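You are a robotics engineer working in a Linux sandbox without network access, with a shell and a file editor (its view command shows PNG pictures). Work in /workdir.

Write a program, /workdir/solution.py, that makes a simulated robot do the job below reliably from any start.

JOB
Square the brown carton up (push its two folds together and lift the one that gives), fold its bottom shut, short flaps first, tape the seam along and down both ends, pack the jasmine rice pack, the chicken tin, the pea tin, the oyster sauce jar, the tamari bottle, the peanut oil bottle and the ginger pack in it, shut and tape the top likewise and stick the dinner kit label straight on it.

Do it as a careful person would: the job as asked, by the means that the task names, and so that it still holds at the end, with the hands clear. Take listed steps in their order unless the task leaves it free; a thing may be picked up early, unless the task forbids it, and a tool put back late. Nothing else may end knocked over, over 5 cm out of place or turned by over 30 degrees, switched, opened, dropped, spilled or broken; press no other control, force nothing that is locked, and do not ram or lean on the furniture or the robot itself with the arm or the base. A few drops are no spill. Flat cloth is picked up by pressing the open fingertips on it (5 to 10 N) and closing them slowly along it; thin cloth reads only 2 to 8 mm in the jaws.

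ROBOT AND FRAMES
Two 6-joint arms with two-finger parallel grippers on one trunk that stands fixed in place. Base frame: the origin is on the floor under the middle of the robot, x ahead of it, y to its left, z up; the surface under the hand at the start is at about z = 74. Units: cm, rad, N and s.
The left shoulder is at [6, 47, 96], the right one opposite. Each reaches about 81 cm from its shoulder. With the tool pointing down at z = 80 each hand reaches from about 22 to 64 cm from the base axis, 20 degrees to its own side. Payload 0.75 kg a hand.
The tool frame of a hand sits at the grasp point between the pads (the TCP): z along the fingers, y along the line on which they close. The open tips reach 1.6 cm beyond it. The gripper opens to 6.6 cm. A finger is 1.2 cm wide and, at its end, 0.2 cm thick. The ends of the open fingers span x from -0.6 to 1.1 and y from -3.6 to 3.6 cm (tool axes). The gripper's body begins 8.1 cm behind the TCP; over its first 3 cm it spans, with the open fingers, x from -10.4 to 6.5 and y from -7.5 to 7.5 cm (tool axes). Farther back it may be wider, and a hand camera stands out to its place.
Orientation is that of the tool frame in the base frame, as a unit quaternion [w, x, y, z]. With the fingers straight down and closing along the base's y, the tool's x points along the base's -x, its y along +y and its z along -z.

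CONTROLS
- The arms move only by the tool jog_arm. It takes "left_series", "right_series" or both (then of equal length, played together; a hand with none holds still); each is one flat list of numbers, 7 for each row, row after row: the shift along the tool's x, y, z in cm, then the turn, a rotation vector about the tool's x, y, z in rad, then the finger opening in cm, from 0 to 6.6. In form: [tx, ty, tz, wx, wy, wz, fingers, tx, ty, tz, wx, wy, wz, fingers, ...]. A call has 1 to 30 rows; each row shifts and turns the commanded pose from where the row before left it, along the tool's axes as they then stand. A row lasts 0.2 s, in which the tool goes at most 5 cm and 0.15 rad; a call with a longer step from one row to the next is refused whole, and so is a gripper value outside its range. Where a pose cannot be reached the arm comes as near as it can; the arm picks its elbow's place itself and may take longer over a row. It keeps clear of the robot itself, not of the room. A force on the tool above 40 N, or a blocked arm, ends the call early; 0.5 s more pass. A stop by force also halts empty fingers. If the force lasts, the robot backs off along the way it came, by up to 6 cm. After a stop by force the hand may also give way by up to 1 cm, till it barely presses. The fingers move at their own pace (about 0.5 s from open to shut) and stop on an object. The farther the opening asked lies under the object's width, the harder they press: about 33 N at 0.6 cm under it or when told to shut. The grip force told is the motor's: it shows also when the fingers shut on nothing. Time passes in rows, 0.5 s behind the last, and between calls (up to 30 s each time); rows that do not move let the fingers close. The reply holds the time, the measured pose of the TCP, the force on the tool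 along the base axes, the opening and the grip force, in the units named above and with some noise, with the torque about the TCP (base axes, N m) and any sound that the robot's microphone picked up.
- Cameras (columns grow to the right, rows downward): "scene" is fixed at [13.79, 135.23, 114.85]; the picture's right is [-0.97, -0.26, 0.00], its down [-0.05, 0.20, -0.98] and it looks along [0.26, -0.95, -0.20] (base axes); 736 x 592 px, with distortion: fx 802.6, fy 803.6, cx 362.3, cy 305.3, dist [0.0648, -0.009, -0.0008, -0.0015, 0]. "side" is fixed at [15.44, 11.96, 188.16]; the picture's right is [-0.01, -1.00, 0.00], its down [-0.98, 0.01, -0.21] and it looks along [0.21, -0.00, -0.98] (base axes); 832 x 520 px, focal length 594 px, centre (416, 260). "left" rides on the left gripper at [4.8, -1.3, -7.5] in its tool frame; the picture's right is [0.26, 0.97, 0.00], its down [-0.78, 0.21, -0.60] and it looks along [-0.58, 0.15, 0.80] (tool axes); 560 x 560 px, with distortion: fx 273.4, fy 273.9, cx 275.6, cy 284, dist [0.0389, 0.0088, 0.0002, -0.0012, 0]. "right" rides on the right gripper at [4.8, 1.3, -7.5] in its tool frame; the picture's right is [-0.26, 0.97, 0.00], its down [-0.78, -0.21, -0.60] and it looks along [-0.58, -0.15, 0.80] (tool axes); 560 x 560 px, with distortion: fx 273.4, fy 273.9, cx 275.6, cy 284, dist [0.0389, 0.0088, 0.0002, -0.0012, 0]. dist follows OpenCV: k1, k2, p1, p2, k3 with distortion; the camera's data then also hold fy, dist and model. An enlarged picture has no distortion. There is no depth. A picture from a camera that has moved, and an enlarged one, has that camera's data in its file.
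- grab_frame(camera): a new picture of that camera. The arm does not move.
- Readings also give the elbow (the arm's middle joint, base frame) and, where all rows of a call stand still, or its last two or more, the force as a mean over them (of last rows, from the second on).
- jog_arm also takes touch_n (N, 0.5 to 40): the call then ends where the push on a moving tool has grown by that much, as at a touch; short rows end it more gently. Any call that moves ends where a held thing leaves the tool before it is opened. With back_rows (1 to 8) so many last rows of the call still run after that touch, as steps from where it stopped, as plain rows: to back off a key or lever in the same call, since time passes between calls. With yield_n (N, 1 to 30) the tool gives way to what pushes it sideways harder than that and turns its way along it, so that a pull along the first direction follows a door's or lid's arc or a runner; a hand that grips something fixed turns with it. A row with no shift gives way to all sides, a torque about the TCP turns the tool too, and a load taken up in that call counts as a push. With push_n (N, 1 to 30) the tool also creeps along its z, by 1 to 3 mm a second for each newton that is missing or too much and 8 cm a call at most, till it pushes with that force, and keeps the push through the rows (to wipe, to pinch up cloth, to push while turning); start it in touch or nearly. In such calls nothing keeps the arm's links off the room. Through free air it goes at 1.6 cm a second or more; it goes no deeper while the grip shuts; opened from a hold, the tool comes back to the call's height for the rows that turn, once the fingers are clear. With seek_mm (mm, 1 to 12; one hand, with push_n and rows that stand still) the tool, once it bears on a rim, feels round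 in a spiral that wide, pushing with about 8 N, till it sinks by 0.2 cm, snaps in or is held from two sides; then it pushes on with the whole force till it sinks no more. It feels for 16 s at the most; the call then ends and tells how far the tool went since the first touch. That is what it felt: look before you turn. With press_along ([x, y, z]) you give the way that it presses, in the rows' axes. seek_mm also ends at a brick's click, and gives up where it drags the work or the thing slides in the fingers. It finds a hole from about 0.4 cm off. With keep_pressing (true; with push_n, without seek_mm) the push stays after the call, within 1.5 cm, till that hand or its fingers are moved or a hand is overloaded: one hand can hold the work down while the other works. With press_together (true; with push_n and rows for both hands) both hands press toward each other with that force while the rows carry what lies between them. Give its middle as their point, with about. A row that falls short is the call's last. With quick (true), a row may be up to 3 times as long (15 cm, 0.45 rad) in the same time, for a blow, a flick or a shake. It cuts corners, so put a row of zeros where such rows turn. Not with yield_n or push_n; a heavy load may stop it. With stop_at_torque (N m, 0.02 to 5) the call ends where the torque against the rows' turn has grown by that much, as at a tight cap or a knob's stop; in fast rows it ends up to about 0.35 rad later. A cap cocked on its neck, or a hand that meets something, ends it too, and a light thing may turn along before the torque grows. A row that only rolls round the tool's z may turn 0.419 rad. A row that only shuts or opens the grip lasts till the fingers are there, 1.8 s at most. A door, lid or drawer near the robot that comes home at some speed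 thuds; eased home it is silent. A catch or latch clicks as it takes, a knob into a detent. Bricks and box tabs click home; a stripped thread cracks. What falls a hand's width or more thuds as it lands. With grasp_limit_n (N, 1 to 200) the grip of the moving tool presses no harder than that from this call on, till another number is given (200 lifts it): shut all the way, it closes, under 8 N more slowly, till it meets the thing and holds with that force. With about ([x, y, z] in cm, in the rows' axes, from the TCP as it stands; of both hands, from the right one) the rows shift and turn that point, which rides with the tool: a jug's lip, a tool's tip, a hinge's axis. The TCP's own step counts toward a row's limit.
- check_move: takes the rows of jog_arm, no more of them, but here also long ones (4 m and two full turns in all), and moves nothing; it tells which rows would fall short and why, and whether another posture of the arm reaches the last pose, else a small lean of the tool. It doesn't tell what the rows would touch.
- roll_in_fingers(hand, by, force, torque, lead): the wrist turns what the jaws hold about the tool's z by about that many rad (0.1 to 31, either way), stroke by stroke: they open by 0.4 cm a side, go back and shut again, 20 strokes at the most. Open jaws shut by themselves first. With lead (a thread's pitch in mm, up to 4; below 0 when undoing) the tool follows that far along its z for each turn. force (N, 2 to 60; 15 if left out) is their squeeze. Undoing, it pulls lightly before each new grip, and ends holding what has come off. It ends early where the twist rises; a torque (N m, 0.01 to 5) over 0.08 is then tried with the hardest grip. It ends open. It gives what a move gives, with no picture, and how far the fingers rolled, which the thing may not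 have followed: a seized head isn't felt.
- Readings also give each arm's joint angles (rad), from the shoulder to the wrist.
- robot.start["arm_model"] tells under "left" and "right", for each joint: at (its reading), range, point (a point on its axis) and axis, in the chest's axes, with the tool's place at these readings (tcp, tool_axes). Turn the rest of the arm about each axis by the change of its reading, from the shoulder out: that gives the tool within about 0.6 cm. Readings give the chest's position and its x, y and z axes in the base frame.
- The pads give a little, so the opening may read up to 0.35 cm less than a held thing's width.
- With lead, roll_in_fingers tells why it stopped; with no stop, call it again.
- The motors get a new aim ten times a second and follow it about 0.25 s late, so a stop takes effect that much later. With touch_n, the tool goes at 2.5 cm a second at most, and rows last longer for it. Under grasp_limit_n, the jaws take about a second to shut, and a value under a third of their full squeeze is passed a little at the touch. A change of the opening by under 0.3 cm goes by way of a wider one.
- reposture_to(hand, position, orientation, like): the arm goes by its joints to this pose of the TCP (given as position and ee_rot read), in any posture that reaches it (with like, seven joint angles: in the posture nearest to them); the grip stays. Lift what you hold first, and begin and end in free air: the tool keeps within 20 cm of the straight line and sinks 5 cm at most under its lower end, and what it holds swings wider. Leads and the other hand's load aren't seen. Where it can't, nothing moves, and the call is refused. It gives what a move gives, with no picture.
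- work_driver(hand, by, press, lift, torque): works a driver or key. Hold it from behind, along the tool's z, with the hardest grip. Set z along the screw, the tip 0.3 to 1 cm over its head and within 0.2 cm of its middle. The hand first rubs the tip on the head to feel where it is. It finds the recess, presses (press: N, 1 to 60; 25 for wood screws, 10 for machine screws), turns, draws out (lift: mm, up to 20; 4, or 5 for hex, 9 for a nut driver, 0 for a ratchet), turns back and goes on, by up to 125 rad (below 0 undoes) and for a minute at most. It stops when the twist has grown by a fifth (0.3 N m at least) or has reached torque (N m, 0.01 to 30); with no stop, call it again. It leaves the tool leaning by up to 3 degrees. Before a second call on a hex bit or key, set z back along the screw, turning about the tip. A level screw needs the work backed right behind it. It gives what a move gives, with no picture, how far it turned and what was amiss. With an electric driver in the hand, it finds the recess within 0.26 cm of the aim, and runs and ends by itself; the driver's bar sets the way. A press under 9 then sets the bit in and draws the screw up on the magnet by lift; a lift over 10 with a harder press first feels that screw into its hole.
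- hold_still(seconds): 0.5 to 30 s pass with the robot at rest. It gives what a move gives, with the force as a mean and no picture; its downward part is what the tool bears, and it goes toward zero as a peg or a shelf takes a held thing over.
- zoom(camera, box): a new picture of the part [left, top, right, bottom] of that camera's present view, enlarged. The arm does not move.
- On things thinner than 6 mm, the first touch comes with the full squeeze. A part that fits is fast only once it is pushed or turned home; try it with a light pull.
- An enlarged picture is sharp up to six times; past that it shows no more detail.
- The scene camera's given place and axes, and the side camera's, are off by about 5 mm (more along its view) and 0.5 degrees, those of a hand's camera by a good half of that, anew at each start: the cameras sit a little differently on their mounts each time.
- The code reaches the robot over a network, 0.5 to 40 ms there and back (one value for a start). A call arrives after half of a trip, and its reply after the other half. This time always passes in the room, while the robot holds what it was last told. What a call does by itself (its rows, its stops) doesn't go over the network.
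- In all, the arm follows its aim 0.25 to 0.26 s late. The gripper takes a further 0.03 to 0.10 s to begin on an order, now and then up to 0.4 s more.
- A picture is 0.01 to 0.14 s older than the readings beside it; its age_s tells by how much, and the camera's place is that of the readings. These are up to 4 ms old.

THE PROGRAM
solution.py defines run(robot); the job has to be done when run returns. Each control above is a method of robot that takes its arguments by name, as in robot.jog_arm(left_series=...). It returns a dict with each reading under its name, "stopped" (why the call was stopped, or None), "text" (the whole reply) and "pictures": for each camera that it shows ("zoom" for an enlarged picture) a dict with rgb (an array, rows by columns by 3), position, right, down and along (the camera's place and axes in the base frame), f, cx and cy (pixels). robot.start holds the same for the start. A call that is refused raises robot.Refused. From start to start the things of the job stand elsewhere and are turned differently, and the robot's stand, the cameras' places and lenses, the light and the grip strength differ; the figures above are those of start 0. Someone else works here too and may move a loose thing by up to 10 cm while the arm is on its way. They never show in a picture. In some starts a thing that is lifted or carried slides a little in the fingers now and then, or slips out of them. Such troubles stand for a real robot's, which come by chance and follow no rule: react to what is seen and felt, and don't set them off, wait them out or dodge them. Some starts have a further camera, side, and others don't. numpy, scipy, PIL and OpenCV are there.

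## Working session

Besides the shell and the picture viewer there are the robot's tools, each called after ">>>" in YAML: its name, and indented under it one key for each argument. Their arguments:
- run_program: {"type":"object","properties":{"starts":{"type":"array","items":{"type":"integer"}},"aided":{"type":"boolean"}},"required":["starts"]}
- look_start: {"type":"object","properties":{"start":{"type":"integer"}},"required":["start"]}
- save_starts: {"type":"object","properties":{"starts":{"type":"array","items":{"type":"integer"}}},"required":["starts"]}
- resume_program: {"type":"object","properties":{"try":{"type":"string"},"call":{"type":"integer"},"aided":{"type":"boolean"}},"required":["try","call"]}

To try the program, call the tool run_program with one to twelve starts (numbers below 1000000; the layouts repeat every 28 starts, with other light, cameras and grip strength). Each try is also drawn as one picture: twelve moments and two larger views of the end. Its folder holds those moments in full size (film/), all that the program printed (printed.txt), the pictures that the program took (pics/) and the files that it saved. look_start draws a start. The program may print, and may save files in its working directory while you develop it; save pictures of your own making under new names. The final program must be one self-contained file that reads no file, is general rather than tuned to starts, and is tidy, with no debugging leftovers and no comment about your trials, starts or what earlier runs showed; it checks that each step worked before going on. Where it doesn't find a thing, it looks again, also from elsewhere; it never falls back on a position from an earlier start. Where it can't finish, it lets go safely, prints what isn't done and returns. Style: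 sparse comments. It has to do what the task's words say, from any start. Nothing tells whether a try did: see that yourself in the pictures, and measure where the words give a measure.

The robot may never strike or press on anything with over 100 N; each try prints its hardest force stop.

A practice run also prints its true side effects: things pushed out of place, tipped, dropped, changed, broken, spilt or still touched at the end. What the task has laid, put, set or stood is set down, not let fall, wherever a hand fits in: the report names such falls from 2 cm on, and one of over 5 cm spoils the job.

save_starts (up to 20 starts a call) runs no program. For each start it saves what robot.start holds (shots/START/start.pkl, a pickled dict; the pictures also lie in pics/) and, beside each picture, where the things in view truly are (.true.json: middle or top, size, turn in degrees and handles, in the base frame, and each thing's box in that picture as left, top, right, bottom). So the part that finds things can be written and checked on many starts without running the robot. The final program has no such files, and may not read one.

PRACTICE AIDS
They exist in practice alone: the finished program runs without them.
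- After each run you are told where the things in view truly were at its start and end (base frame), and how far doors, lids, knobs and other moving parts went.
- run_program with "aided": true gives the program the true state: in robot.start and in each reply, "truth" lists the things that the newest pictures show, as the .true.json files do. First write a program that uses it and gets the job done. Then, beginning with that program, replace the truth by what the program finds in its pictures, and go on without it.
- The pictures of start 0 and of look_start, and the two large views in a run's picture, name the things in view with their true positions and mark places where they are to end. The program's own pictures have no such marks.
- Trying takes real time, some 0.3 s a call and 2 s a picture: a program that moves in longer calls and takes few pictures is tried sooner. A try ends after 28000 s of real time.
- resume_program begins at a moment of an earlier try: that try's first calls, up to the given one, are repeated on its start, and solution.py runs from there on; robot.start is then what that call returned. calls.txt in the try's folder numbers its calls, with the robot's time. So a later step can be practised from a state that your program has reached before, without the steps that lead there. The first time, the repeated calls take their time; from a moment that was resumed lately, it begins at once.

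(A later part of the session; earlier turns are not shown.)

```bash
cd /workdir; cat dev/devutil.py dev/mock.py dev/layouts.py build.py; grep -n "def joints" -A6 dev/kin.py
```

```text
import pickle, os, time, cv2, traceback
from motion import *
np.set_printoptions(precision=1,suppress=True,linewidth=200)
LOG=open('log.txt','w')
def log(*a): print(*a,file=LOG,flush=True)
class Counting:
    def __init__(s,robot): s.r=robot; s.start=robot.start; s.Refused=robot.Refused; s.n=0; s.lastany=robot.start
    def __getattr__(s,name):
        def call(**k):
            s.n+=1; r=getattr(s.r,name)(**k); s.lastany=r
            if name=='jog_arm' and hasattr(s,'h'):
                s.rec.append({k:(s.h.arms[k].sent.copy(),joints(r,k),r[k+'_contact_force'],r[k+'_wrist_torque'],s.h.arms[k].drag.copy()) for k in SIDES}); pickle.dump(s.rec,open('rec.pk','wb'))
            if r['stopped']: log('   !! call',s.n,'stopped:',r['stopped'])
            extra={a:b for a,b in r.items() if a not in KNOWN and 'joints allow' not in a and 'stopped' not in a and not a.startswith(('left_','right_'))}
            if extra and name!='zoom': log('   -- call',s.n,extra)
            if name=='jog_arm' and any('out of reach' in a for a in r): raise SystemExit
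            return r
        return call
KNOWN={'stopped','text','time','chest position','chest axes','pictures','truth','taken','stops so far'}
def begin(robot,resume=None):
    robot=Counting(robot); h=Hands(robot); robot.h=h; robot.rec=[]
    if resume:
        st=pickle.load(open(f'/workdir/runs/{resume}.pkl','rb')); robot.n=st['n']
        for k in SIDES: h.arms[k].__dict__.update(st[k])
        h.mem=st['mem']
    else:
        c=pickle.load(open('/workdir/dev/calib.pkl','rb'))[tuple(robot.start['pictures']['scene']['position'])]
        for k in SIDES: h.arms[k].errors=c[k]; h.arms[k].resync()
        h.mem={}
    return h
def mark(h,name):
    h.note(h.robot.hold_still(seconds=.5))
    pickle.dump({'n':h.robot.n,'mem':h.mem,**{k:h.arms[k].__dict__ for k in SIDES}},open(name+'.pkl','wb')); log('## mark',name,'call',h.robot.n)
def truth(h): return {t['name']:t for t in h.robot.lastany['truth']}
def pic(h,name,cam='scene',at=None,size=30):
    if at is None: r=h.robot.grab_frame(camera=cam); p=r['pictures'][cam]
    else:
        if cam not in h.mem or cam in SIDES: h.mem[cam]=h.robot.grab_frame(camera=cam)['pictures'][cam]
        p=h.mem[cam]; d=np.array(at)-p['position']; z=d@p['along']; u=p['cx']+p['f']*(d@p['right'])/z; v=p['cy']+p['f']*(d@p['down'])/z; s=p['f']*size/z
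        H,W=p['rgb'].shape[:2]
        p=h.robot.zoom(camera=cam,box=[max(0,u-s),max(0,v-s*H/W),min(W,u+s),min(H,v+s*H/W)])['pictures']['zoom']
    im=p['rgb'][...,::-1].copy(); cv2.putText(im,name,(5,25),0,.8,(0,255,255),2); cv2.imwrite(f'v_{h.robot.n:03d}_{name}.jpg',im); return p
def state(h,tag=''):
    T=truth(h); o=[]
    for n,t in T.items():
        if 'now' in t and 'wall' not in n and abs(t['now'])>.5: o.append(''.join(w[0] for w in n.split()[2:4])+'=%.0f'%t['now'])
    if shear(h): o.append('S=%.1f'%shear(h)[0])
    for n in('brown carton',):
        if n in T: o.append(f"{n[-3:]}{T[n]['centre']} y{T[n]['yaw']:g} t{T[n]['tilt']:g}")
    log(h.robot.n,tag,' '.join(sorted(o)),*[f"| {k[0]} e{a.at[:3,3]-a.goal[:3,3]} F{a.force.round().astype(int)} g{a.gap}" for k,a in h.arms.items()])
TIP=pose([0.25,0,1.6])
def tip(p,z,x): return pose(p,aim(z,x))@inv(TIP)
def lean(deg,toward): return -Z*np.cos(np.radians(deg))+unit(toward)*np.sin(np.radians(deg))
CAM={'left':pose([4.8,-1.3,-7.5],aim([-.577,.153,.802],[.257,.966,0])),'right':pose([4.8,1.3,-7.5],aim([-.577,-.153,.802],[-.257,.966,0]))}
def campose(side,pos,look,right): return pose(pos,aim(np.array(look)-pos,right))@inv(CAM[side])

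START=int(os.getcwd().split('start')[-1]) if 'start' in os.getcwd() else -1
def cframe(h):
    t=truth(h)['brown carton']; return pose([*t['centre'][:2],74],turn(Z,t['yaw']+90))
def shear(h):
    return [180-t['now'] if 'back' in n else t['now'] for n,t in truth(h).items() if 'now' in t and 'wall' in n]
def view(side,target,dist,z,x):
    """tool pose with the target in the clear upper half of the hand camera"""
    R=aim(z,x); return pose(np.array(target)-R@(CAM[side][:3,3]+dist*unit([-.12,0,1])),R)
def gunstate(h,GT):
    """where the gun's centre and handle point are in the frame where the hand thinks the gun is"""
    t=truth(h).get('red tape gun')
    if t: G=inv(h.right.at@inv(GT)); c=apply(G,t['centre']); k=apply(G,t['handles'][0]); d=c-k
    if t: log('     gun c',c,'yaw %.0f pitch %.0f'%(np.degrees(np.arctan2(d[1],d[0]))-10.3,np.degrees(np.arcsin(d[2]/9.5))),'tq',h.reply['right_wrist_torque'],'roterr',np.degrees(rotvec((inv(h.right.goal)@h.right.at)[:3,:3])))
def kframe(h,z=93.2):
    """standing carton: origin over its middle, x along the seam (away from the robot)"""
    t=truth(h)['brown carton']; R=turn(Z,t['yaw']+180); s=np.radians((shear(h) or [90])[0]); c=np.array(t['centre'])+R@[0,-8.2,0]-R@X*8.2*np.cos(s)
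    return pose([c[0],c[1],z],R)
def gunfit(h,GT):
    t=truth(h).get('red tape gun')
    if not t: log('no gun seen'); return GT
    A=inv(h.right.at); c=apply(A,t['centre']); d=unit(c-apply(A,t['handles'][0])); y0=inv(GT)[:3,1]
    z=unit(np.cross(d,y0)); x=turn(z,-10.3)@d; G=pose(c,aim(z,x)); log('   gun in hand',c,'pitch %.0f yaw %.0f'%(np.degrees(np.arctan2(x[2],abs(x[0]))),np.degrees(np.arcsin(x[1]))),'roller',apply(G,[14.1,-5,0])); return inv(G)
def tframe(h,z=85.4):
    """upright carton, from its inside"""
    t=truth(h)['brown carton']; R=turn(Z,t['yaw']); c=np.array(t['centre'])+R@[.3,-8.2,0]; return pose([c[0],c[1],z],R)
def fp(n,a,r,off,side=0):
    """point by a flap in the carton frame: n = outward unit, a = inward angle, off = on its outer face"""
    n=np.asarray(n,float); b=np.radians(a); hinge=n*[11.2,8.2,0]-Z*.4*abs(n[0]); return hinge+r*(Z*np.cos(b)-n*np.sin(b))+off*(n*np.cos(b)+Z*np.sin(b))+side*np.abs(np.cross(Z,n))
"""kinematic stand-in for the robot"""
import sys,pickle,copy; sys.path.insert(0,'/workdir/dev')
import kin,numpy as np
from scipy.spatial.transform import Rotation
class Mock:
    class Refused(Exception): pass
    def __init__(s,start):
        s.start=pickle.load(open(f'/workdir/shots/{start%28}/start.pkl','rb')); import layouts; s.start['truth']=list(layouts.load(start%28).values())
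        s.q={k:kin.joints(s.start,k) for k in kin.SIDES}; s.T={k:kin.chain(k,s.q[k])[0] for k in kin.SIDES}; s.g={k:6.6 for k in kin.SIDES}; s.t=0; s.n=0; s.pics=0; s.watch=None
    def reply(s):
        s.n+=1; r={'stopped':None,'time':s.t,'truth':s.start['truth'],'text':''}
        for k in kin.SIDES:
            g=-1 if k=='left' else 1
            r.update({k+'_joint angles':np.insert(s.q[k]*[g,1,1,g,1,g],2,0),k+'_finger_gap':s.g[k],k+'_contact_force':[0,0,0],k+'_wrist_torque':[0,0,0],k+'_grip_force':0})
        return r
    def jog_arm(s,left_series=None,right_series=None,**o):
        S={k:np.reshape(v,(-1,7)) for k,v in(('left',left_series),('right',right_series)) if v is not None}
        for i in range(len(next(iter(S.values())))):
            for k,rows in S.items():
                r=rows[i]; assert np.linalg.norm(r[:3])<=5 and np.linalg.norm(r[3:6])<=.15 and 0<=r[6]<=6.6 and len(rows)<=30
                s.T[k]=s.T[k]@kin.pose(r[:3],kin.rot(r[3:6])); s.g[k]=r[6]
                q=min(kin.postures(k,s.T[k]),key=lambda p:np.abs(p-s.q[k]).sum(),default=None)
                if q is None: print('MOCK: out of reach',k,s.T[k][:3,3].round(1)); continue
                if kin.ease(q)<0 or np.abs(q-s.q[k]).max()>.7: print('MOCK: limit/jump',k,s.q[k].round(2).tolist(),q.round(2).tolist())
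                s.q[k]=q
            s.t+=.2
            if s.watch: s.watch()
        s.t+=.5; return s.reply()
    def hold_still(s,seconds): assert .5<=seconds<=30; s.t+=seconds; return s.reply()
    def grab_frame(s,camera): s.pics+=1; s.n+=1; return {'stopped':None,'pictures':{camera:s.start['pictures'][camera]},'truth':s.start['truth']}
if __name__=='__main__':
    import runpy,os; os.makedirs('/tmp/dry',exist_ok=True); os.chdir('/tmp/dry')
    for n in map(int,sys.argv[1:]):
        m=Mock(n); low=[200]
        def w(): low[0]=min(low[0],*[m.T[k][2,3] for k in kin.SIDES])
        m.watch=w; runpy.run_path('/workdir/solution.py')['run'](m); print(n,'ok',round(m.t),m.n,'lowest',round(low[0]))
from kin import *
import json,glob,cv2,pickle
def load(s):
    T={}
    for f in sorted(glob.glob(f'/workdir/shots/{s}/**/*.true.json',recursive=True)):
        j=json.load(open(f)); j=j if isinstance(j,list) else j.get('things',j)
        for t in j: T[t['name']]=t
    return T
ITEMS=['jasmine rice pack','chicken tin','pea tin','oyster sauce jar','tamari bottle','peanut oil bottle','ginger pack']
if __name__=='__main__':
    tiles=[]
    for s in range(28):
        T=load(s); k=2.4; im=np.full((170,290,3),255,np.uint8); px=lambda p:np.int32(np.stack([145-k*np.array(p)[...,1],170-k*(np.array(p)[...,0]-14)],-1))
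        for x in range(20,90,10): cv2.line(im,px([x,60]),px([x,-60]),(225,225,225))
        for y in range(-50,60,10): cv2.line(im,px([14,y]),px([90,y]),(225,225,225) if y else (150,150,150))
        def rect(t,x0,x1,y0,y1,c,dy=0): cv2.polylines(im,[px(apply(pose(t['centre'],turn(Z,t['yaw']+dy)),[[x0,y0,0],[x1,y0,0],[x1,y1,0],[x0,y1,0]]))],True,c)
        rect(T['brown carton'],-13.5,13.5,-27,11,(0,90,160),90)
        if 'red tape gun' in T:
            g=T['red tape gun']; rect(g,-15.3,-2,-2.7,-.7,(0,0,255)); rect(g,-1,9.4,-4,6.3,(0,120,255)); rect(g,12.8,15.3,-6.2,-3.7,(0,0,0))
        rect(T['dinner kit label'],-3.8,3.8,-5.7,5.7,(200,0,200))
        for n in ITEMS:
            if n in T: cv2.circle(im,px(T[n]['centre']),int(k*T[n]['size'][0]/2),(0,140,0))
        st=pickle.load(open(f'/workdir/shots/{s}/start.pkl','rb'))
        cv2.putText(im,str(s)+(' S' if 'side' in st['pictures'] else ''),(3,14),0,.5,(0,0,0)); im[:,-1]=0; im[-1]=0; tiles.append(im)
    cv2.imwrite('../v/a.png',np.vstack([np.hstack(tiles[i:i+7]) for i in range(0,28,7)]))
import glob
def source(): return '\n\n'.join(open(f).read().rstrip('\n')+'\n' for f in sorted(glob.glob('/workdir/src/?_*.py')))
if __name__=='__main__':
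    open('/workdir/dev/prog.py','w').write(source())
103:def joints(reply, side):
104-    s = -1 if side == 'left' else 1
105-    return np.delete(reply[side + '_joint angles'], 2) * vec(s, 1, 1, s, 1, s)
106-
107-
108-def tool_pose(reply, side):
109-    return pose(reply[side + '_position'], Rotation.from_quat(np.roll(reply[side + '_ee_rot'], -1)).as_matrix())
```

```bash
cd /workdir; for n in 016 017 029 030 032 033 035 036; do echo "=== $n"; cat runs/${n}_start26/solution.py | grep -v '^import\|^sys.path\|^from\|^$'; done
```

```text
=== 016
def run(robot):
    h=begin(robot); h.left.grip=h.right.grip=0
    h.grip(0,0)
    for k,(hA,hC) in enumerate([(.38,.75),(.38,.55),(.2,.7)]):
        F=cframe(h)
        def P(s,y,z,t=20):
            R=aim(lean(t,-s*Y),-s*Y); T=F@pose([0,y,z],R); return T@pose([-.8,0,-1.6])
        if not k: h.swing(P(1,13,6),P(-1,-29,6))
        h.move(P(1,11.8,hA),P(-1,-27.8,hC),speed=6)
        h.move(P(1,10.5,hA),P(-1,-26.5,hC),speed=2); state(h,'touch')
        h.move(P(1,8.5,hA),P(-1,-24.5,hC),speed=2); state(h,'sq')
        for a in (5,8,12):
            c,s=np.cos(np.radians(a)),np.sin(np.radians(a))
            h.move(P(1,8.5,hA),P(-1,-11-16*c+2.5,hC-.56+16*s),speed=2); state(h,a)
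        mark(h,'sq')
        if max(np.abs(shear(h)))>5: pic(h,'open','side',F[:3,3],30); break
        h.move(P(1,10,hA),P(-1,-26,hC),speed=4)
        h.move(P(1,12,hA),P(-1,-28,hC),speed=4)
=== 017
def run(robot):
    h=begin(robot,'016_start26/sq'); F=pose([44.7,8,74]); hA,hC=.38,.75
    def P(s,y,z,t=20):
        R=aim(lean(t,-s*Y),-s*Y); T=F@pose([0,y,z],R); return T@pose([-.8,0,-1.6])
    def go(a,sq,tl,tr=20):
        c,s=np.cos(np.radians(a)),np.sin(np.radians(a))
        h.move(P(1,11-sq,1.1*np.sin(np.radians(tl)),tl),P(-1,-11-16*c+sq,hC-.56+16*s,tr),speed=4); state(h,a)
    for a,sq,tl in((20,1.5,20),(35,1,20),(50,.7,22),(65,.5,26),(80,.4,32),(90,.3,35)): go(a,sq,tl)
    pic(h,'90','scene',F[:3,3]+[0,0,8],25); pic(h,'90','side',F[:3,3],30)
    mark(h,'up')
    h.move(right=P(-1,-14,16)); state(h); h.move(right=P(-1,-22,18)); state(h); h.move(right=P(-1,-30,22)); state(h)
    mark(h,'free'); state(h)
    g=vec(52,-31,77)
    for n,p,r in(('top',g+[-3,0,22],-Y),('l',g+[2,17,12],X),('r',g+[-4,-17,12],X)):
        try: h.swing(right=campose('right',p,g,r if n!='l' else -X)); pic(h,n,'right',g,12)
        except Trouble as e: log(e)
    state(h)
=== 029
def run(robot):
    h=begin(robot,'017_start26/free'); F=cframe(h); th=shear(h)[0]
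    h.move(pose([0,3,0])@h.left.goal,speed=4); h.left.grip=h.right.grip=4.5; h.move(pose([-3,5,25])@h.left.goal,pose([-8,0,8])@h.right.goal)
    W=F@pose([0,11,.32],turn(X,180-th))
    WT=tip([-11.3,10,-.16],turn(Z,-45)@X,-Y); back=pose([0,0,-6])
    h.swing(right=pose([0,0,5])@W@WT@back); h.move(right=[W@WT@back,W@WT],speed=8); h.grip(right=0); state(h); mark(h,'grip')
    E=pose([52,4,87.7],np.column_stack([-Z,-Y,-X]))
    h.move(right=pose([0,0,14])@W@WT); log(h.right.q,h.right.relaxed(E@WT))
    h.swing(right=pose([-2,0,6])@E@WT); state(h); h.move(right=E@WT,speed=6); state(h); pic(h,'t','scene',[45,3,88],25)
    mark(h,'stood'); log(truth(h).get('brown carton right bottom flap')); th=shear(h)[0]
    def L(a): return tip([52-22*np.sin(np.radians(a))-.16,4-9-22*np.cos(np.radians(a)),98.6],lean(30,-Y),Y)
    h.swing(pose([0,4,7])@L(th)); h.move(L(th),speed=8); h.grip(left=0); state(h); pic(h,'both','side',[45,-5,95],25); mark(h,'both')
    now=[th]
    def go(a):
        A=np.linspace(now[0],a,int(abs(a-now[0])/8)+2)[1:]; now[0]=a; S=lambda a:pose([-3*np.clip((a-38)/50,0,1),-10*(a-38)/130,0])
        h.move([S(a)@L(a) for a in A],[S(a)@E@WT for a in A],speed=12); state(h,a)
    for a,b in((130,65),(150,75),(168,88)):
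        go(a); pic(h,str(a),'side',[45,0,95],25); go(b); h.grip(left=6.6); state(h,'rest'); mark(h,f'r{a}'); h.grip(left=0)
=== 030
def run(robot):
    h=begin(robot,'029_start26/stood'); th=shear(h)[0]
    WT=tip([-11.3,10,-.16],turn(Z,-45)@X,-Y)
    E=pose([52,4,88.2],np.column_stack([-Z,-Y,-X]))
    def L(a): return tip([52-22*np.sin(np.radians(a))-.16,4-6-22*np.cos(np.radians(a)),99.3],lean(45,-Y),Y)
    S=lambda a:pose([-3,7-10*(a-47)/120,0])
    h.move(right=S(th)@E@WT); state(h); th=shear(h)[0]
    h.swing(S(th)@L(th)@pose([0,0,-7])); h.move(S(th)@L(th),speed=8); h.grip(left=0); state(h); pic(h,'both','side',[45,-5,95],25); mark(h,'both')
    now=[th]
    def go(a):
        A=np.linspace(now[0],a,int(abs(a-now[0])/8)+2)[1:]; now[0]=a
        h.move([S(a)@L(a) for a in A],[S(a)@E@WT for a in A],speed=12); state(h,a)
    for a,b in((130,65),(150,75),(168,88)):
        go(a); pic(h,str(a),'side',[45,0,95],25); go(b); h.grip(left=6.6); state(h,'rest'); mark(h,f'r{a}'); h.grip(left=0)
=== 032
def run(robot):
    h=begin(robot,'030_start26/r168')
    h.move(h.left.goal@pose([0,0,-6]),speed=8); h.note(h.robot.hold_still(seconds=20)); state(h,'free')
    h.move(right=pose([5,0,0])@h.right.goal,speed=6); h.move(right=pose([0,0,-.4])@h.right.goal,speed=6); state(h); mark(h,'sq')
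    P=np.array(truth(h)['brown carton right bottom flap']['pivot']); log(P)
    def L(a,r=5,off=.5):
        a=np.radians(a); return tip(P+[r*np.sin(a)-off*np.cos(a),-3,r*np.cos(a)+off*np.sin(a)],lean(20,-Y),Y)
    h.left.grip=0; h.move([pose([-1.5,0,6])@L(0),pose([-1.5,0,0])@L(0)])
    now=0
    for a in(45,90,110,135):
        h.move([L(b) for b in np.linspace(now,a,8)],speed=8); state(h,a); now=a*.6
        h.move(pose([0,0,7])@L(a*.8,3),speed=8); state(h,'rest'); h.note(h.robot.hold_still(seconds=5)); state(h,'5s')
    pic(h,'e','side',[45,0,95],25); mark(h,'near')
=== 033
def run(robot):
    h=begin(robot,'032_start26/near')
    P=np.array(truth(h)['brown carton right bottom flap']['pivot']); log(P)
    def L(x,z): return tip(P+[x,-3,z],lean(20,-Y),Y)
    h.move([L(4,2),L(4,-3.2)],speed=8); state(h); h.note(h.robot.hold_still(seconds=25)); state(h)
    h.move(L(4,4),speed=8); state(h,'rest')
    h.left.grip=6.6; h.move([L(1,4),L(1,-3.5)],speed=8); state(h)
    for g in(4.5,3,1.5):
        h.left.grip=g; h.move(L(min(1,g/2-.3),-3.5),speed=2,grasp_limit_n=12); h.note(h.robot.hold_still(seconds=1)); state(h,g)
    h.left.grip=6.6; h.move(L(1,-3.5),speed=2,grasp_limit_n=200); h.move(L(1,4),speed=8); state(h,'rest'); mark(h,'near')
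=== 035
def run(robot):
    h=begin(robot,'033_start26/near')
    C=vec(42.7,-.9,92.8)
    h.left.grip=4.5
    LP=tip(C+[-5,8.1,6.5],lean(10,X),X)
    h.move(pose([0,4,12])@h.left.goal); h.swing(pose([0,0,6])@LP); h.move(LP,speed=8); h.grip(left=0); state(h)
    h.move(pose([0,.6,0])@LP); state(h)
    h.grip(right=4); h.move(right=h.right.goal@pose([0,0,-6])); h.right.grip=6.6
    h.move(right=pose([-4,-10,4])@h.right.goal); LP=pose([-4,-4.6,0])@LP; h.move([pose([0,0,1])@h.left.goal,pose([0,0,1])@LP,LP],speed=6); C=C+[-4,-4.6,0]; state(h); mark(h,'held')
    def R(x,z): return tip(C+[11.2-x+3.3,3,z],lean(20,Y+X),-Y)
    h.right.grip=0
    def R0(x,z,l=20): return tip(C+[11.2-x,3,z],lean(l,Y+.8*X),-Y)
    h.swing(right=R0(-2,11,40)); h.move(right=[R0(-2,6.5,35),R0(1,6.5,35),R0(4,4,30),R0(4.5,0,25),R0(3.5,-3.3,20),R0(2.2,-3.8,20)],speed=6); state(h)
    h.note(h.robot.hold_still(seconds=10)); state(h)
    h.move(right=[R0(4,-2),R0(5,4,30),R0(7,12,40)],speed=8); state(h,'rest'); pic(h,'a','side',[45,0,95],25); mark(h,'short')
    def RL(a,r=6,off=.4):
        b=np.radians(a); return tip(C+[3,-8.2+r*np.sin(b)-off*np.cos(b),.4+r*np.cos(b)+off*np.sin(b)],lean(35,Y),Y)
    h.swing(right=pose([0,-2,6])@RL(0)); h.move(right=pose([0,-2,0])@RL(0)); h.move(right=[RL(a) for a in range(0,93,13)],speed=6); state(h); pic(h,'b','side',[45,0,95],25)
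    def LL(a,r=6,off=.4):
        b=np.radians(a); return tip(C+[-5,8.2-r*np.sin(b)+off*np.cos(b),.4+r*np.cos(b)+off*np.sin(b)],lean(35,-Y),-Y)
    h.grip(left=4); h.move(pose([0,0,6])@LP); h.left.grip=0; h.swing(pose([0,3,6])@LL(0)); h.move(pose([0,2,0])@LL(0),RL(91,4.5)); state(h); mark(h,'one')
    h.move([LL(a,5) for a in range(0,93,13)],speed=6); state(h); pic(h,'c','side',[45,0,95],25); pic(h,'c','scene',[45,0,90],25); mark(h,'long')
=== 036
def run(robot):
    h=begin(robot,'035_start26/short'); C=vec(38.6,-5.5,93.2)
    h.move(right=pose([2,-10,0])@h.right.goal); h.grip(left=4); h.move(pose([0,0,5])@h.left.goal)
    def L(s,a,r=6,off=.5):
        b=np.radians(a); return tip(C+[0,s*(8.2-r*np.sin(b)+off*np.cos(b)),r*np.cos(b)+off*np.sin(b)],lean(40,-s*Y),-s*Y)
    h.left.grip=h.right.grip=6.6
    h.swing(*[pose([0,2*s,6])@L(s,0) for s in(1,-1)]); h.move(*[pose([0,2*s,0])@L(s,0) for s in(1,-1)])
    h.move(*[[L(s,a,6-a/90) for a in range(0,93,13)] for s in(1,-1)],speed=6); state(h); pic(h,'a','side',[40,-5,95],25); mark(h,'long')
    H=tip(C+[-7,0,.3],lean(40,X-Y),Y-X)
    h.move(pose([-3,12,9])@L(1,90,5)); h.swing(pose([0,12,9])@H); h.move(right=pose([5,0,0])@h.right.goal); h.move([pose([0,2.5,7])@H,pose([0,1.5,3])@H,H],speed=10); state(h)
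    G=pose([46.1,-33.6,76.9],turn(Z,10)); G0=pose([-5,-1.7,0.5],aim(-Z,-X))
    h.right.grip=4.5; h.move(right=pose([0,-15,8])@h.right.goal); state(h)
    h.swing(right=pose([0,0,22])@G@G0); h.move(right=G@G0,speed=10); h.settle('right',within=.2); h.grip(right=0); h.move(right=pose([0,0,25])@G@G0,speed=10)
    GT=inv(pose([-1.2,.4,-3.65],turn(Y,43.5)))@G0; gunstate(h,GT); mark(h,'gun')
    def P(x,z,a): return pose(C+[x,0,z],np.column_stack([-Z,X,-Y])@turn(Z,a))@pose([-14.1,5,0])@GT
    h.swing(right=pose([0,-14,0])@P(13.8,-4,6)); h.move(right=P(13.8,-4,6)); h.settle('right',within=.3); state(h); gunstate(h,GT); pic(h,'b','scene',[48,-5,98],16); mark(h,'wall')
    h.move(right=P(12,-4,6),speed=4); state(h); h.move(right=[P(12,0,8),P(11.7,.9,12),P(11,1.1,15)],speed=3); state(h); pic(h,'c','scene',[48,-5,95],10)
    h.move(right=P(5,1.1,15),speed=3); state(h); pic(h,'d','side',[46,-5,95],12); pic(h,'e','right')
```

```bash
cd /workdir; for n in 041 044 046 047 049 052 053 054 055; do echo "=== $n"; cat runs/${n}_start26/solution.py | grep -v '^import\|^sys.path\|^from\|^$'; done; ls runs | tail -12; cat runs/058_start1/solution.py
```

```text
=== 041
def run(robot):
    h=begin(robot,'040_start26/turned'); K=kframe(h)
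    G=pose([46.25,-34.0,76.9],turn(Z,5)); G0=pose([-4.5,-1.7,0.3],aim(-Z,X))
    K2=pose([42,-8,93.2],turn(Z,-36)); h.move([blend(K,K2,t)@inv(K)@h.left.goal for t in np.linspace(0,1,6)[1:]],speed=5); state(h); K=kframe(h); log(K); mark(h,'turned')
    h.swing(right=pose([0,0,22])@G@G0); h.move(right=G@G0,speed=10); h.settle('right',within=.2); h.grip(right=0); h.move(right=pose([4,0,25])@G@G0@pose([0,0,0],turn(Z,15)),speed=8)
    GT=inv(pose([0,0,0],turn(Y,-56))@inv(G0)); GT=gunfit(h,GT); pic(h,'a','right'); mark(h,'gun'); log(h.right.q)
    def P(x,z,a): return K@pose([x,0,z],np.column_stack([-Z,X,-Y])@turn(Z,a))@pose([-14.1,5,0])@GT
    h.swing(right=pose([-3,-14,0])@P(14,-3,3)); GT=gunfit(h,GT); h.move(right=P(14,-3,3)); h.settle('right',within=.3); GT=gunfit(h,GT); pic(h,'b','right'); h.mem['GT']=GT; mark(h,'wall')
    for a in((12.6,-3,3),(11.6,-3,3),(10.6,-3,3),(10.6,-1,5),(10.6,1.3,5),(10,2,5),(6,1,5),(0,1,5)):
        h.move(right=P(*a),speed=4); state(h,a); gunstate(h,GT)
        if a[0]>7: pic(h,str(a),'scene',apply(K,[12,0,0]),7)
    mark(h,'mid')
=== 044
def run(robot):
    h=begin(robot,'041_start26/wall'); K=kframe(h); GT=h.mem['GT']; h.right.weight=3.5; h.right.weight_at=apply(inv(GT),[3,0,0]); h.right.trim*=0
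    def P(x,z,a): return K@pose([x,0,z],np.column_stack([-Z,X,-Y])@turn(Z,a))@pose([-14.1,5,0])@GT
    def go(*A):
        for a in A:
            h.move(right=P(*a),speed=4); t=truth(h).get('red tape gun') if h.robot.n else None
            G=inv(K)@h.right.at@inv(GT); log(h.robot.n,a,'roller',apply(G,[14.1,-5,0]),'tq %.2f'%(K[:3,1]@h.reply['right_wrist_torque']),'gap',h.right.gap,h.right.force)
    go((14,-4,-5),(9.3,-4,-7),(9.3,-1,-5),(11,.8,0),(10.7,1.7,0),(10.3,.6,0),(6,.6,0),(0,.6,0))
    h.move([pose([0,0,3])@h.left.goal,pose([0,14,5])@h.left.goal]); go((-5,.6,5))
    H=K@tip([3,5.5,-.9],lean(45,.5*X-Y),Y-.5*X); h.swing(pose([2,5,3])@H); h.move([pose([0,0,3])@H,H],speed=6); state(h); mark(h,'side')
    go((-10.8,.6,5),(-13.5,1,10),(-14.5,0,65),(-14,-1.7,65),(-11.6,-1.7,68),(-11.6,-3.5,68),(-11.6,-6,68)); mark(h,'down')
    go((-12.5,-6,50),(-12.5,-6,40),(-12.7,-6,30),(-16,-5,30),(-17,3,20))
    h.move(right=pose([5,-20,6])@h.right.goal); GT=gunfit(h,GT)
    G=pose([46.25,-34,76.9],turn(Z,5)); G0=pose([-4.5,-1.7,0.3],aim(-Z,X))
    h.swing(right=pose([4,0,25])@G@G0@pose([0,0,0],turn(Z,15))); h.move(right=pose([4,0,11])@G@G0,speed=8); h.right.weight=1; h.move(right=G@G0,speed=8); h.right.weight=0; h.grip(right=4.5); h.move(right=pose([0,0,12])@G@G0)
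    h.move([pose([0,0,3])@h.left.goal,pose([0,12,5])@h.left.goal]); state(h); mark(h,'taped')
    h.swing(view('left',apply(K,[-11,0,-3]),18,[.5,-1,-.9],-Z),view('right',apply(K,[11,0,-3]),20,[-.1,1,-.5],-Z)); pic(h,'far','right',apply(K,[11,0,-3]),10)
    pic(h,'near','left',apply(K,[-11,0,-3]),10); mark(h,'looked')
=== 046
def run(robot):
    h=begin(robot,'044_start26/taped'); B=kframe(h,87.6)
    M=pose([41,-1,97],turn(Z,-5)); E=pose([39,-1,79.8],turn(Z,-25))
    def hold(s,cam,t,d): return tip([0,s*(8.35+d+.55*abs(np.sin(np.radians(t)))),-3],[0,-s*np.cos(np.radians(t)),-np.sin(np.radians(t))],cam*Z)
    def way(s,cam,r):
        F=pose([0,0,0],turn(Y,180)); q=-1.
        return [pose([0,0,6])@B@hold(s,cam,42,4),B@hold(s,cam,42,2),B@hold(s,cam,42,q),pose([0,0,9])@B@hold(s,cam,35,q)]+[M@pose([0,0,0],turn(Y,r*a))@hold(s,cam,0,q) for a in range(0,181,20)]+[pose([0,0,11])@E@F@hold(s,cam,-35,q),E@F@hold(s,cam,-42,q),E@F@hold(s,cam,-42,2.5),pose([0,0,10])@E@F@hold(s,cam,-42,5)]
    best=[]
    for r in(1,-1):
        o=[max([(*h.arms[k].entry(way(s,c,r)),c) for c in(1,-1)],key=lambda e:e[0]) for k,s in zip(SIDES,(1,-1))]; log(r,o); best.append((min(o[0][0],o[1][0]),r,o))
    _,r,o=max(best,key=lambda e:e[0]); W=[way(s,e[2],r) for s,e in zip((1,-1),o)]
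    h.left.grip=h.right.grip=6.6; h.move(right=pose([0,0,10])@h.right.goal); h.swing(o[0][1],o[1][1])
    def go(a,b,**k): h.move(W[0][a:b],W[1][a:b],**k)
    go(1,2); go(2,3,speed=4); go(3,4,speed=8); go(4,15); go(15,16,speed=6); go(16,17,speed=5); go(17,18); state(h); mark(h,'flipped')
    K=tframe(h); log(K); h.left.grip=h.right.grip=0
    def L(s,a,off=-.6): return K@tip(fp(s*Y,a,6,off),lean(20+.05*a,-s*Y+.6*X),-X)
    h.swing(*[pose([0,0,4])@L(s,0,-2) for s in(1,-1)]); h.move(*[[L(s,0,-2)]+[L(s,-a) for a in range(0,121,15)] for s in(1,-1)],speed=8); state(h); pic(h,'a','side',[40,0,85],30)
    h.note(h.robot.hold_still(seconds=8)); h.move(*[[L(s,-a,-1.5) for a in(90,60,30,0)] for s in(1,-1)],speed=8); state(h)
    def S(s,a,off=-.6): return K@tip(fp(-s*X,a,6,off),lean(20,-s*Y+.3*X),-X)
    h.move(*[[S(s,0,-2)]+[S(s,-a) for a in range(0,121,15)] for s in(1,-1)],speed=8); state(h); pic(h,'b','side',[40,0,85],30)
    h.note(h.robot.hold_still(seconds=8)); h.move(*[[S(s,-a,-1.5) for a in(90,60,30)] for s in(1,-1)],speed=8); state(h)
    h.left.grip=h.right.grip=6.6; h.swing(pose([30,20,103],aim(-Z,-X)),pose([35,-30,103],aim(-Z,-X))); state(h); mark(h,'spread')
    for n,p in(('rice',[31.3,38.6,78.4]),('chicken',[53.1,30.5,77]),('oyster',[35.6,47.8,77.3]),('tamari',[61.1,44,78.5]),('oil',[52.9,22.9,78]),('ginger',[38.9,40.2,77])): pic(h,n,'scene',p,7)
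=== 047
def run(robot):
    h=begin(robot,'046_start26/flipped')
    K=tframe(h); log(K); h.left.grip=h.right.grip=0
    def L(s,a,off=-.6): return K@tip(fp(s*Y,a,6,off),lean(20+.05*a,-s*Y+.6*X),-X)
    h.swing(*[pose([0,0,4])@L(s,0,-2) for s in(1,-1)]); h.move(*[[L(s,0,-2)]+[L(s,-a) for a in range(0,121,15)] for s in(1,-1)],speed=8); state(h); pic(h,'a','side',[40,0,85],30)
    h.note(h.robot.hold_still(seconds=8)); h.move(*[[L(s,-a,-1.5) for a in(90,60,30,0)] for s in(1,-1)],speed=8); state(h)
    def S(s,a,off=-.6): return K@tip(fp(-s*X,a,6,off),lean(20,-s*Y+.3*X),-X)
    h.move(*[[S(s,0,-2)]+[S(s,-a) for a in range(0,121,15)] for s in(1,-1)],speed=8); state(h); pic(h,'b','side',[40,0,85],30)
    h.note(h.robot.hold_still(seconds=8)); h.move(*[[S(s,-a,-1.5) for a in(90,60,30)] for s in(1,-1)],speed=8); state(h)
    h.left.grip=h.right.grip=6.6; h.swing(pose([30,20,103],aim(-Z,-X)),pose([35,-30,103],aim(-Z,-X))); state(h); mark(h,'spread')
    for n,p in(('rice',[31.3,38.6,78.4]),('chicken',[53.1,30.5,77]),('oyster',[35.6,47.8,77.3]),('tamari',[61.1,44,78.5]),('oil',[52.9,22.9,78]),('ginger',[38.9,40.2,77])): pic(h,n,'scene',p,7)
=== 049
L=[('jasmine rice pack',(31.3,38.6,-18),8.8,4,(-7,-2.1,0,8)),('chicken tin',(53.1,30.5,-35),6,5.4,(6.3,3.1,37,30)),('pea tin',(63.1,13.4,-30),7.4,5.4,(7,-3.4,-41,30)),('oyster sauce jar',(35.6,47.8,0),6.6,3.9,(1.6,-.6,2,17)),('tamari bottle',(61.1,44,0),9,2.2,(-7.3,3.8,5,15)),('peanut oil bottle',(52.9,22.9,-27),8,2.2,(-.9,-5,-80,30)),('ginger pack',(38.9,40.2,29),6,3,(-1.3,4.6,-89,0))]
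def run(robot):
    h=begin(robot,'047_start26/spread')
    for n,(x,y,a),H,w,(sx,sy,sa,t) in L:
        K=tframe(h,74.65)
        G=tip([0,0,H-1.9]+.8*np.sin(np.radians(t))*X,lean(t,X),-X); A=pose([x,y,74],turn(Z,a))
        h.left.grip=min(6.6,w+2); U=pose([0,0,15])@A@G@pose([0,0,-4]); h.move([U,pose([0,0,2.6])@A@G]); h.settle('left',within=.2,tries=2); e=h.left.lag; h.move(A@G,speed=6); h.grip(left=0); g=h.left.gap
        h.left.weight=1.2; h.move(U); h.move(K@pose([-4,2,18],turn(Z,sa))@G); K=tframe(h,74.65); B=K@pose([sx,sy,.1],turn(Z,sa)); h.move(pose([0,0,9.5])@B@G); e2=h.left.lag; h.move(B@G,speed=6); state(h,n); log(g,e,e2,truth(h).get(n) if h.robot.n else 0,B[:3,3])
        h.left.weight=0; h.grip(left=min(6.6,h.left.gap+.8)); h.move(pose([0,0,7])@B@G,speed=10); h.move(K@pose([-5,2,16],turn(Z,sa))@G)
    h.swing(pose([30,20,103],aim(-Z,-X))); state(h); mark(h,'packed'); pic(h,'a','side',[40,0,80],22)
=== 052
def run(robot):
    h=begin(robot,'049_start26/packed'); K=tframe(h); h.left.grip=h.right.grip=0
    def S(s,a,off,y=0,t=40,r=6,d=0): return K@tip(fp(-s*X,a,r,off,s*y),lean(t,-s*Y+s*d*X),-s*Y+s*d*X)
    def way(s): return [pose([0,0,5])@S(s,-70,1.8,r=9.5,d=.45),S(s,-70,1.8,r=9.5,d=.45),S(s,-70,1.6,r=7.8,d=.45),S(s,-50,1.5,r=7.3,d=.45),S(s,-25,1.1,r=6.7,d=.45),S(s,0,.7,r=6.3,d=.45),S(s,25,.6,d=.4),S(s,50,.5,d=.3),S(s,75,.3),S(s,92,.2)]
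    W=[way(1),way(-1)]; o=[h.arms[k].entry(w) for k,w in zip(SIDES,W)]; log(o)
    h.swing(o[0][1],o[1][1])
    for a,b in((1,3),(3,5),(5,7),(7,10)): h.move(W[0][a:b],W[1][a:b],speed=8); state(h,b)
    pic(h,'a','side',[40,0,85],25)
    def Wd(x,z): return K@tip([x,4,z],lean(35,-Y),-Y)
    h.move(Wd(-8,8)); state(h,'rest'); K=tframe(h); h.left.grip=6.6; h.move(Wd(-7.5,8)); 
    h.move([Wd(-7.5,6.5),Wd(-4,5.5),Wd(-1.5,2.5),Wd(-.8,1.2),Wd(0,.3),Wd(0,-1.6)],S(-1,100,.2,4,40,5.5),speed=6); state(h,'wedge')
    h.move(right=[S(-1,90,6,6,40),S(-1,90,9,16,40)]); state(h,'alone'); pic(h,'b','side',[40,0,85],25); mark(h,'wedge')
    def Lg(s,a,off,t,r=6): return K@tip(fp(s*Y,a,r,off,-3*s),lean(t,-s*Y),-s*Y)
    def way(s): return [pose([0,0,9])@Lg(s,-70,2,50,10),Lg(s,-70,2,55,10),Lg(s,-70,1.8,55,7.5),Lg(s,-50,1.3,55,6.7),Lg(s,-25,.8,50),Lg(s,0,.5,45),Lg(s,25,.5,40),Lg(s,50,.5,40),Lg(s,75,.3,40,5.5),Lg(s,90,-.4,40,5)]
    w=way(-1); h.move(right=w[0]); h.move(right=w[1:5],speed=8); state(h); h.move(right=w[5:],speed=8); state(h,'right long'); pic(h,'c','side',[40,0,85],25)
    h.left.grip=0; w=way(1); h.move([Wd(0,7),w[0]]); state(h); h.move(w[1:5],speed=8); state(h); h.move(w[5:],speed=8); state(h,'left long'); pic(h,'d','side',[40,0,85],25); mark(h,'shut')
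=== 053
def run(robot):
    h=begin(robot,'052_start26/shut'); K=tframe(h,85.35)
    H=K@tip([-6,0,-.5],lean(40,X-Y),Y-X); h.move(pose([0,0,3])@h.left.goal); h.left.grip=6.6; h.move(pose([0,5,8])@h.left.goal); state(h)
    O=lambda *d:K@pose(d)@inv(K)@H
    h.swing(O(0,4,10)); h.move([O(0,2.5,8),O(0,1.5,4),H],speed=8); state(h)
    h.move(right=pose([0,-10,12])@h.right.goal); h.right.grip=4.5; state(h)
    G=pose([47.4,-34.3,76.9],turn(Z,5)); G0=pose([-4.5,-1.7,0.3],aim(-Z,X))
    h.swing(right=pose([0,0,22])@G@G0); h.move(right=G@G0,speed=10); h.settle('right',within=.2,tries=2); h.grip(right=0); h.move(right=pose([4,0,25])@G@G0@pose([0,0,0],turn(Z,15)),speed=8)
    GT=inv(pose([0,0,0],turn(Y,-36))@inv(G0)); GT=gunfit(h,GT); h.right.weight=3.5; h.right.weight_at=apply(inv(GT),[3,0,0])
    def P(x,z,a): return K@pose([x,0,z],np.column_stack([-Z,X,-Y])@turn(Z,a))@pose([-14.1,5,0])@GT
    h.swing(right=pose([-6,-14,8])@P(14,-3,3)); K=tframe(h,85.35); GT=gunfit(h,GT); h.move(right=[P(15,4,0),P(14,-3,0)]); GT=gunfit(h,GT); h.mem['GT']=GT; pic(h,'g','right'); mark(h,'wall')
    def go(*A):
        for a in A:
            h.move(right=P(*a),speed=4); G=inv(K)@h.right.at@inv(GT); log(h.robot.n,a,'roller',apply(G,[14.1,-5,0]),h.right.force)
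    go((14,-4,-5),(9.3,-4,-7),(9.3,-1,-5),(11,.8,0),(10.7,1.7,0),(10.3,.6,0),(6,.6,0),(0,.6,0))
    h.move([pose([0,0,3])@h.left.goal,pose([0,14,5])@h.left.goal]); state(h); go((-5,.6,5))
    H=K@tip([3,5.5,-.9],lean(45,.5*X-Y),Y-.5*X); h.swing(pose([2,5,3])@H); h.move([pose([0,0,3])@H,H],speed=6); state(h)
    go((-10.8,.6,5),(-13.5,1,10),(-14.5,0,62),(-14,-1.7,62),(-11.6,-1.7,65),(-11.6,-3.5,65),(-11.6,-5.5,65)); pic(h,'down','scene',[22,5,88],22); gunfit(h,GT); mark(h,'down')
    go((-14,-6,55),(-16,-6,30),(-17,-6,15)); pic(h,'off','scene',[25,5,82],10); go((-18,-3,15),(-18,3,15)); pic(h,'off','scene',[25,5,82],10)
    h.move(right=pose([5,-20,10])@h.right.goal); pic(h,'off','scene',[25,5,82],10)
    G=pose([46.25,-34,76.9],turn(Z,5))
    h.swing(right=pose([4,0,25])@G@G0@pose([0,0,0],turn(Z,15))); h.move(right=pose([4,0,11])@G@G0,speed=8); h.right.weight=1; h.move(right=G@G0,speed=8); h.right.weight=0; h.grip(right=4.5); h.move(right=pose([0,0,15])@G@G0)
    h.move([pose([0,0,3])@h.left.goal,pose([0,15,10])@h.left.goal]); state(h); h.right.grip=6.6
    h.swing(right=view('right',[63,-31,81],18,[1,.5,-.5],Z)); mark(h,'taped'); pic(h,'l','right',[63,-31,80],10); pic(h,'l','scene',[66,-31,80],10); pic(h,'l','side',[66,-31,80],14); pic(h,'t','side',[39,0,85],20)
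=== 054
def run(robot):
    h=begin(robot,'053_start26/taped'); K=tframe(h,85.35)
    h.swing(view('left',[75,0,84],25,[1,-.3,-.5],Z)); pic(h,'sheet','left',[75,-3,82],11); h.swing(pose([35,30,103],aim(-Z,-X)))
    h.move(right=pose([0,0,8])@h.right.goal); h.swing(right=view('right',apply(K,[11,0,-3]),24,[-.1,1,-.7],-Z)); pic(h,'far','right',apply(K,[11,0,-3]),8)
    L=pose([66.7,-31,81.5]); G=tip([-5.7+1.3,0,-.9],lean(50,X),Y); h.right.grip=3.6
    def lab(n): log(n,truth(h).get('dinner kit label') if h.robot.n else 0,h.right.gap,h.right.lag,h.right.force); pic(h,n,'scene',h.right.at[:3,3]+[4,0,0],9)
    h.swing(right=pose([-4,0,10])@L@G); h.move(right=L@pose([-3.5,0,.6])@G); h.settle('right',within=.2,tries=2); h.move(right=L@pose([0,0,.4])@G,speed=4); lab('open'); mark(h,'at')
    h.grip(right=0); lab('shut'); h.move(right=L@pose([-1,0,2])@G,speed=3); lab('up'); h.move(right=L@pose([-3,0,5])@G,speed=3); lab('up2'); h.move(right=L@pose([-8,0,14])@G,speed=5); lab('off'); pic(h,'hand','right')
    h.move(right=L@tip([-12,0,14],lean(80,X),Y)); lab('level'); pic(h,'hand','right'); mark(h,'held')
=== 055
def run(robot):
    h=begin(robot,'054_start26/at'); K=pose([38.9,-.7,85.5],turn(Z,-22.6))
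    h.swing(pose([25,40,103],aim(-Z,-X)))
    L=pose([61,-31,81.5]); G=lambda u,z:L@tip([u,0,z],lean(50,X),Y)
    def lab(n,p=1,at=None):
        t=truth(h).get('dinner kit label') if h.robot.n else 0; log(h.robot.n,n,t and (t['centre'],apply(inv(K),t['centre']),t['yaw'],t['tilt'],t['foot_top_z']),h.right.gap,h.right.lag,h.left.lag)
        if p: pic(h,n,'scene',h.right.at[:3,3]+[4,0,0] if at is None else at,9)
    h.move(right=G(2.3,-.7),speed=4); lab('in'); h.move(right=G(2.1,1),speed=3); lab('lift'); h.grip(right=0); lab('shut'); h.move(right=[G(0,5),G(-6,14)],speed=5); lab('off')
    P=lambda x,z,t=55:K@tip([x,-4,z],lean(t,X),Y)
    h.move(right=P(-5,14)); h.move(right=P(-2,8.5)); lab('over'); mark(h,'over')
    h.move(right=[P(-1.7,6.5),P(-3.2,4),P(-3.8,1.5)],speed=4); lab('down')
    Q=lambda x,y,z:K@tip([x,y-4,z],lean(40,.5*X-Y),-X); h.left.grip=0
    h.move(Q(2,6,12)); h.move([Q(3,0,3),Q(3,0,-.8)],speed=6); lab('press')
    h.move(right=P(-3.9,.6),speed=3); h.right.grip=1.2; h.move(right=P(-3.6,1),speed=2); lab('open'); h.move(right=[P(-8,1),P(-11,5)],speed=3); lab('out',at=apply(K,[0,-4,0])); h.move(right=pose([0,-15,8])@h.right.goal)
    h.move(Q(3,0,4)); lab('free',at=apply(K,[0,-4,0])); mark(h,'laid')
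    for x in(0,-2.5,-5,5):
        h.move([Q(x,0,2),Q(x,0,-.8),Q(x,0,2)],speed=6); lab(str(x),0)
    h.move(Q(0,15,12)); lab('end',at=apply(K,[0,-4,0])); pic(h,'t','side',[39,0,85],20); mark(h,'done')
053_start26
054_start26
055_start26
056_start26
058_start1
058_start14
058_start15
058_start16
058_start20
058_start21
058_start25
058_start9
import sys; sys.path.insert(0,'/workdir/dev')
from devutil import *
import itertools
def gaze(side,eye,target,roll,down=.2):
    d=unit(np.array(target)-eye); back=SHOULDER[side]-np.array(eye)+30*Z*0; back[2]=0
    R=aim(d,unit(back)*.6+Z)@rot_z(np.radians(roll))@rot_y(down)
    return pose(eye-R@CAM[side][:3,3],R)
def views(a,C,n=7):
    Q=[]
    for az,tl,roll,d in itertools.product(range(0,360,30),(5,22,40,52),(-80,-40,0,40,80),(30,42)):
        eye=C-d*lean(tl,turn(Z,az)@X); T=gaze(a.side,eye,C,roll); P=postures(a.side,T)
        if not P: continue
        q=P[0]; w=apply(T,[0,0,-20])
        if ease(q)<.3 or q[4]<.35 or abs(q[3])>1.4 or T[2,3]<90 or max(w[0],eye[0])>52 or min(w[0],eye[0])<20 or abs(w[1])>48 or apply(T,[-11,0,-11])[2]<88: continue
        Q.append(q)
    Q=np.array(Q); S=[a.q]; W=vec(2,1.5,1.5,1,1,.7)
    for _ in range(n): S.append(Q[np.min([np.linalg.norm((Q-s)*W,axis=1) for s in S],0).argmax()])
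    O=[S.pop(0)]
    while S: O.append(S.pop(int(np.argmin([np.abs(s-O[-1]).max() for s in S]))))
    log(a.side,len(Q)); return O[1:]
def run(robot):
    t0=time.time(); h=Hands(robot); D=[]; T={t['name']:t for t in robot.start['truth']}
    def snap(k):
        r=robot.grab_frame(camera=k); D.append((k,r['pictures'][k],{s:h.arms[s].reading for s in SIDES})); T.update({t['name']:t for t in r['truth']})
    still=lambda:h.note(robot.hold_still(seconds=.5))
    h.swing(*[a.q-vec(0,.12,0,0,0,0) for a in h.arms.values()])
    home={k:gaze(k,vec(28,a.sign*38,117),[40,a.sign*36,74],0) for k,a in h.arms.items()}
    for e,t in(((40,36,120),(58,32,74)),((30,20,118),(42,16,74)),((28,38,117),(40,36,74))):
        h.swing(*[gaze(k,vec(*e)*[1,a.sign,1],vec(*t)*[1,a.sign,1],0) for k,a in h.arms.items()]); snap('left'); snap('right')
    t=T['brown carton']; C=apply(pose([*t['centre'][:2],74],turn(Z,t['yaw']+90)),[0,-8,0])
    for k,a in h.arms.items():
        h.swing(**{k:gaze(k,vec(36,a.sign*14,116),[58,a.sign*2,74],0)}); snap(k)
        for q in views(a,C):
            mid=(q+a.q)/2
            if chain(k,mid)[0][2,3]<96: mid[1]-=.25; h.swing(**{k:mid})
            h.swing(**{k:q}); r=a.reading; still(); log(np.degrees(a.reading-r).round(2).tolist()); snap(k)
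        h.swing(**{k:a.q-vec(0,.3,0,0,0,0)}); h.swing(**{k:home[k]})
    pickle.dump((D,T),open(f'/workdir/data/survey{START}.pkl','wb')); log(time.time()-t0,h.reply['time'])
```

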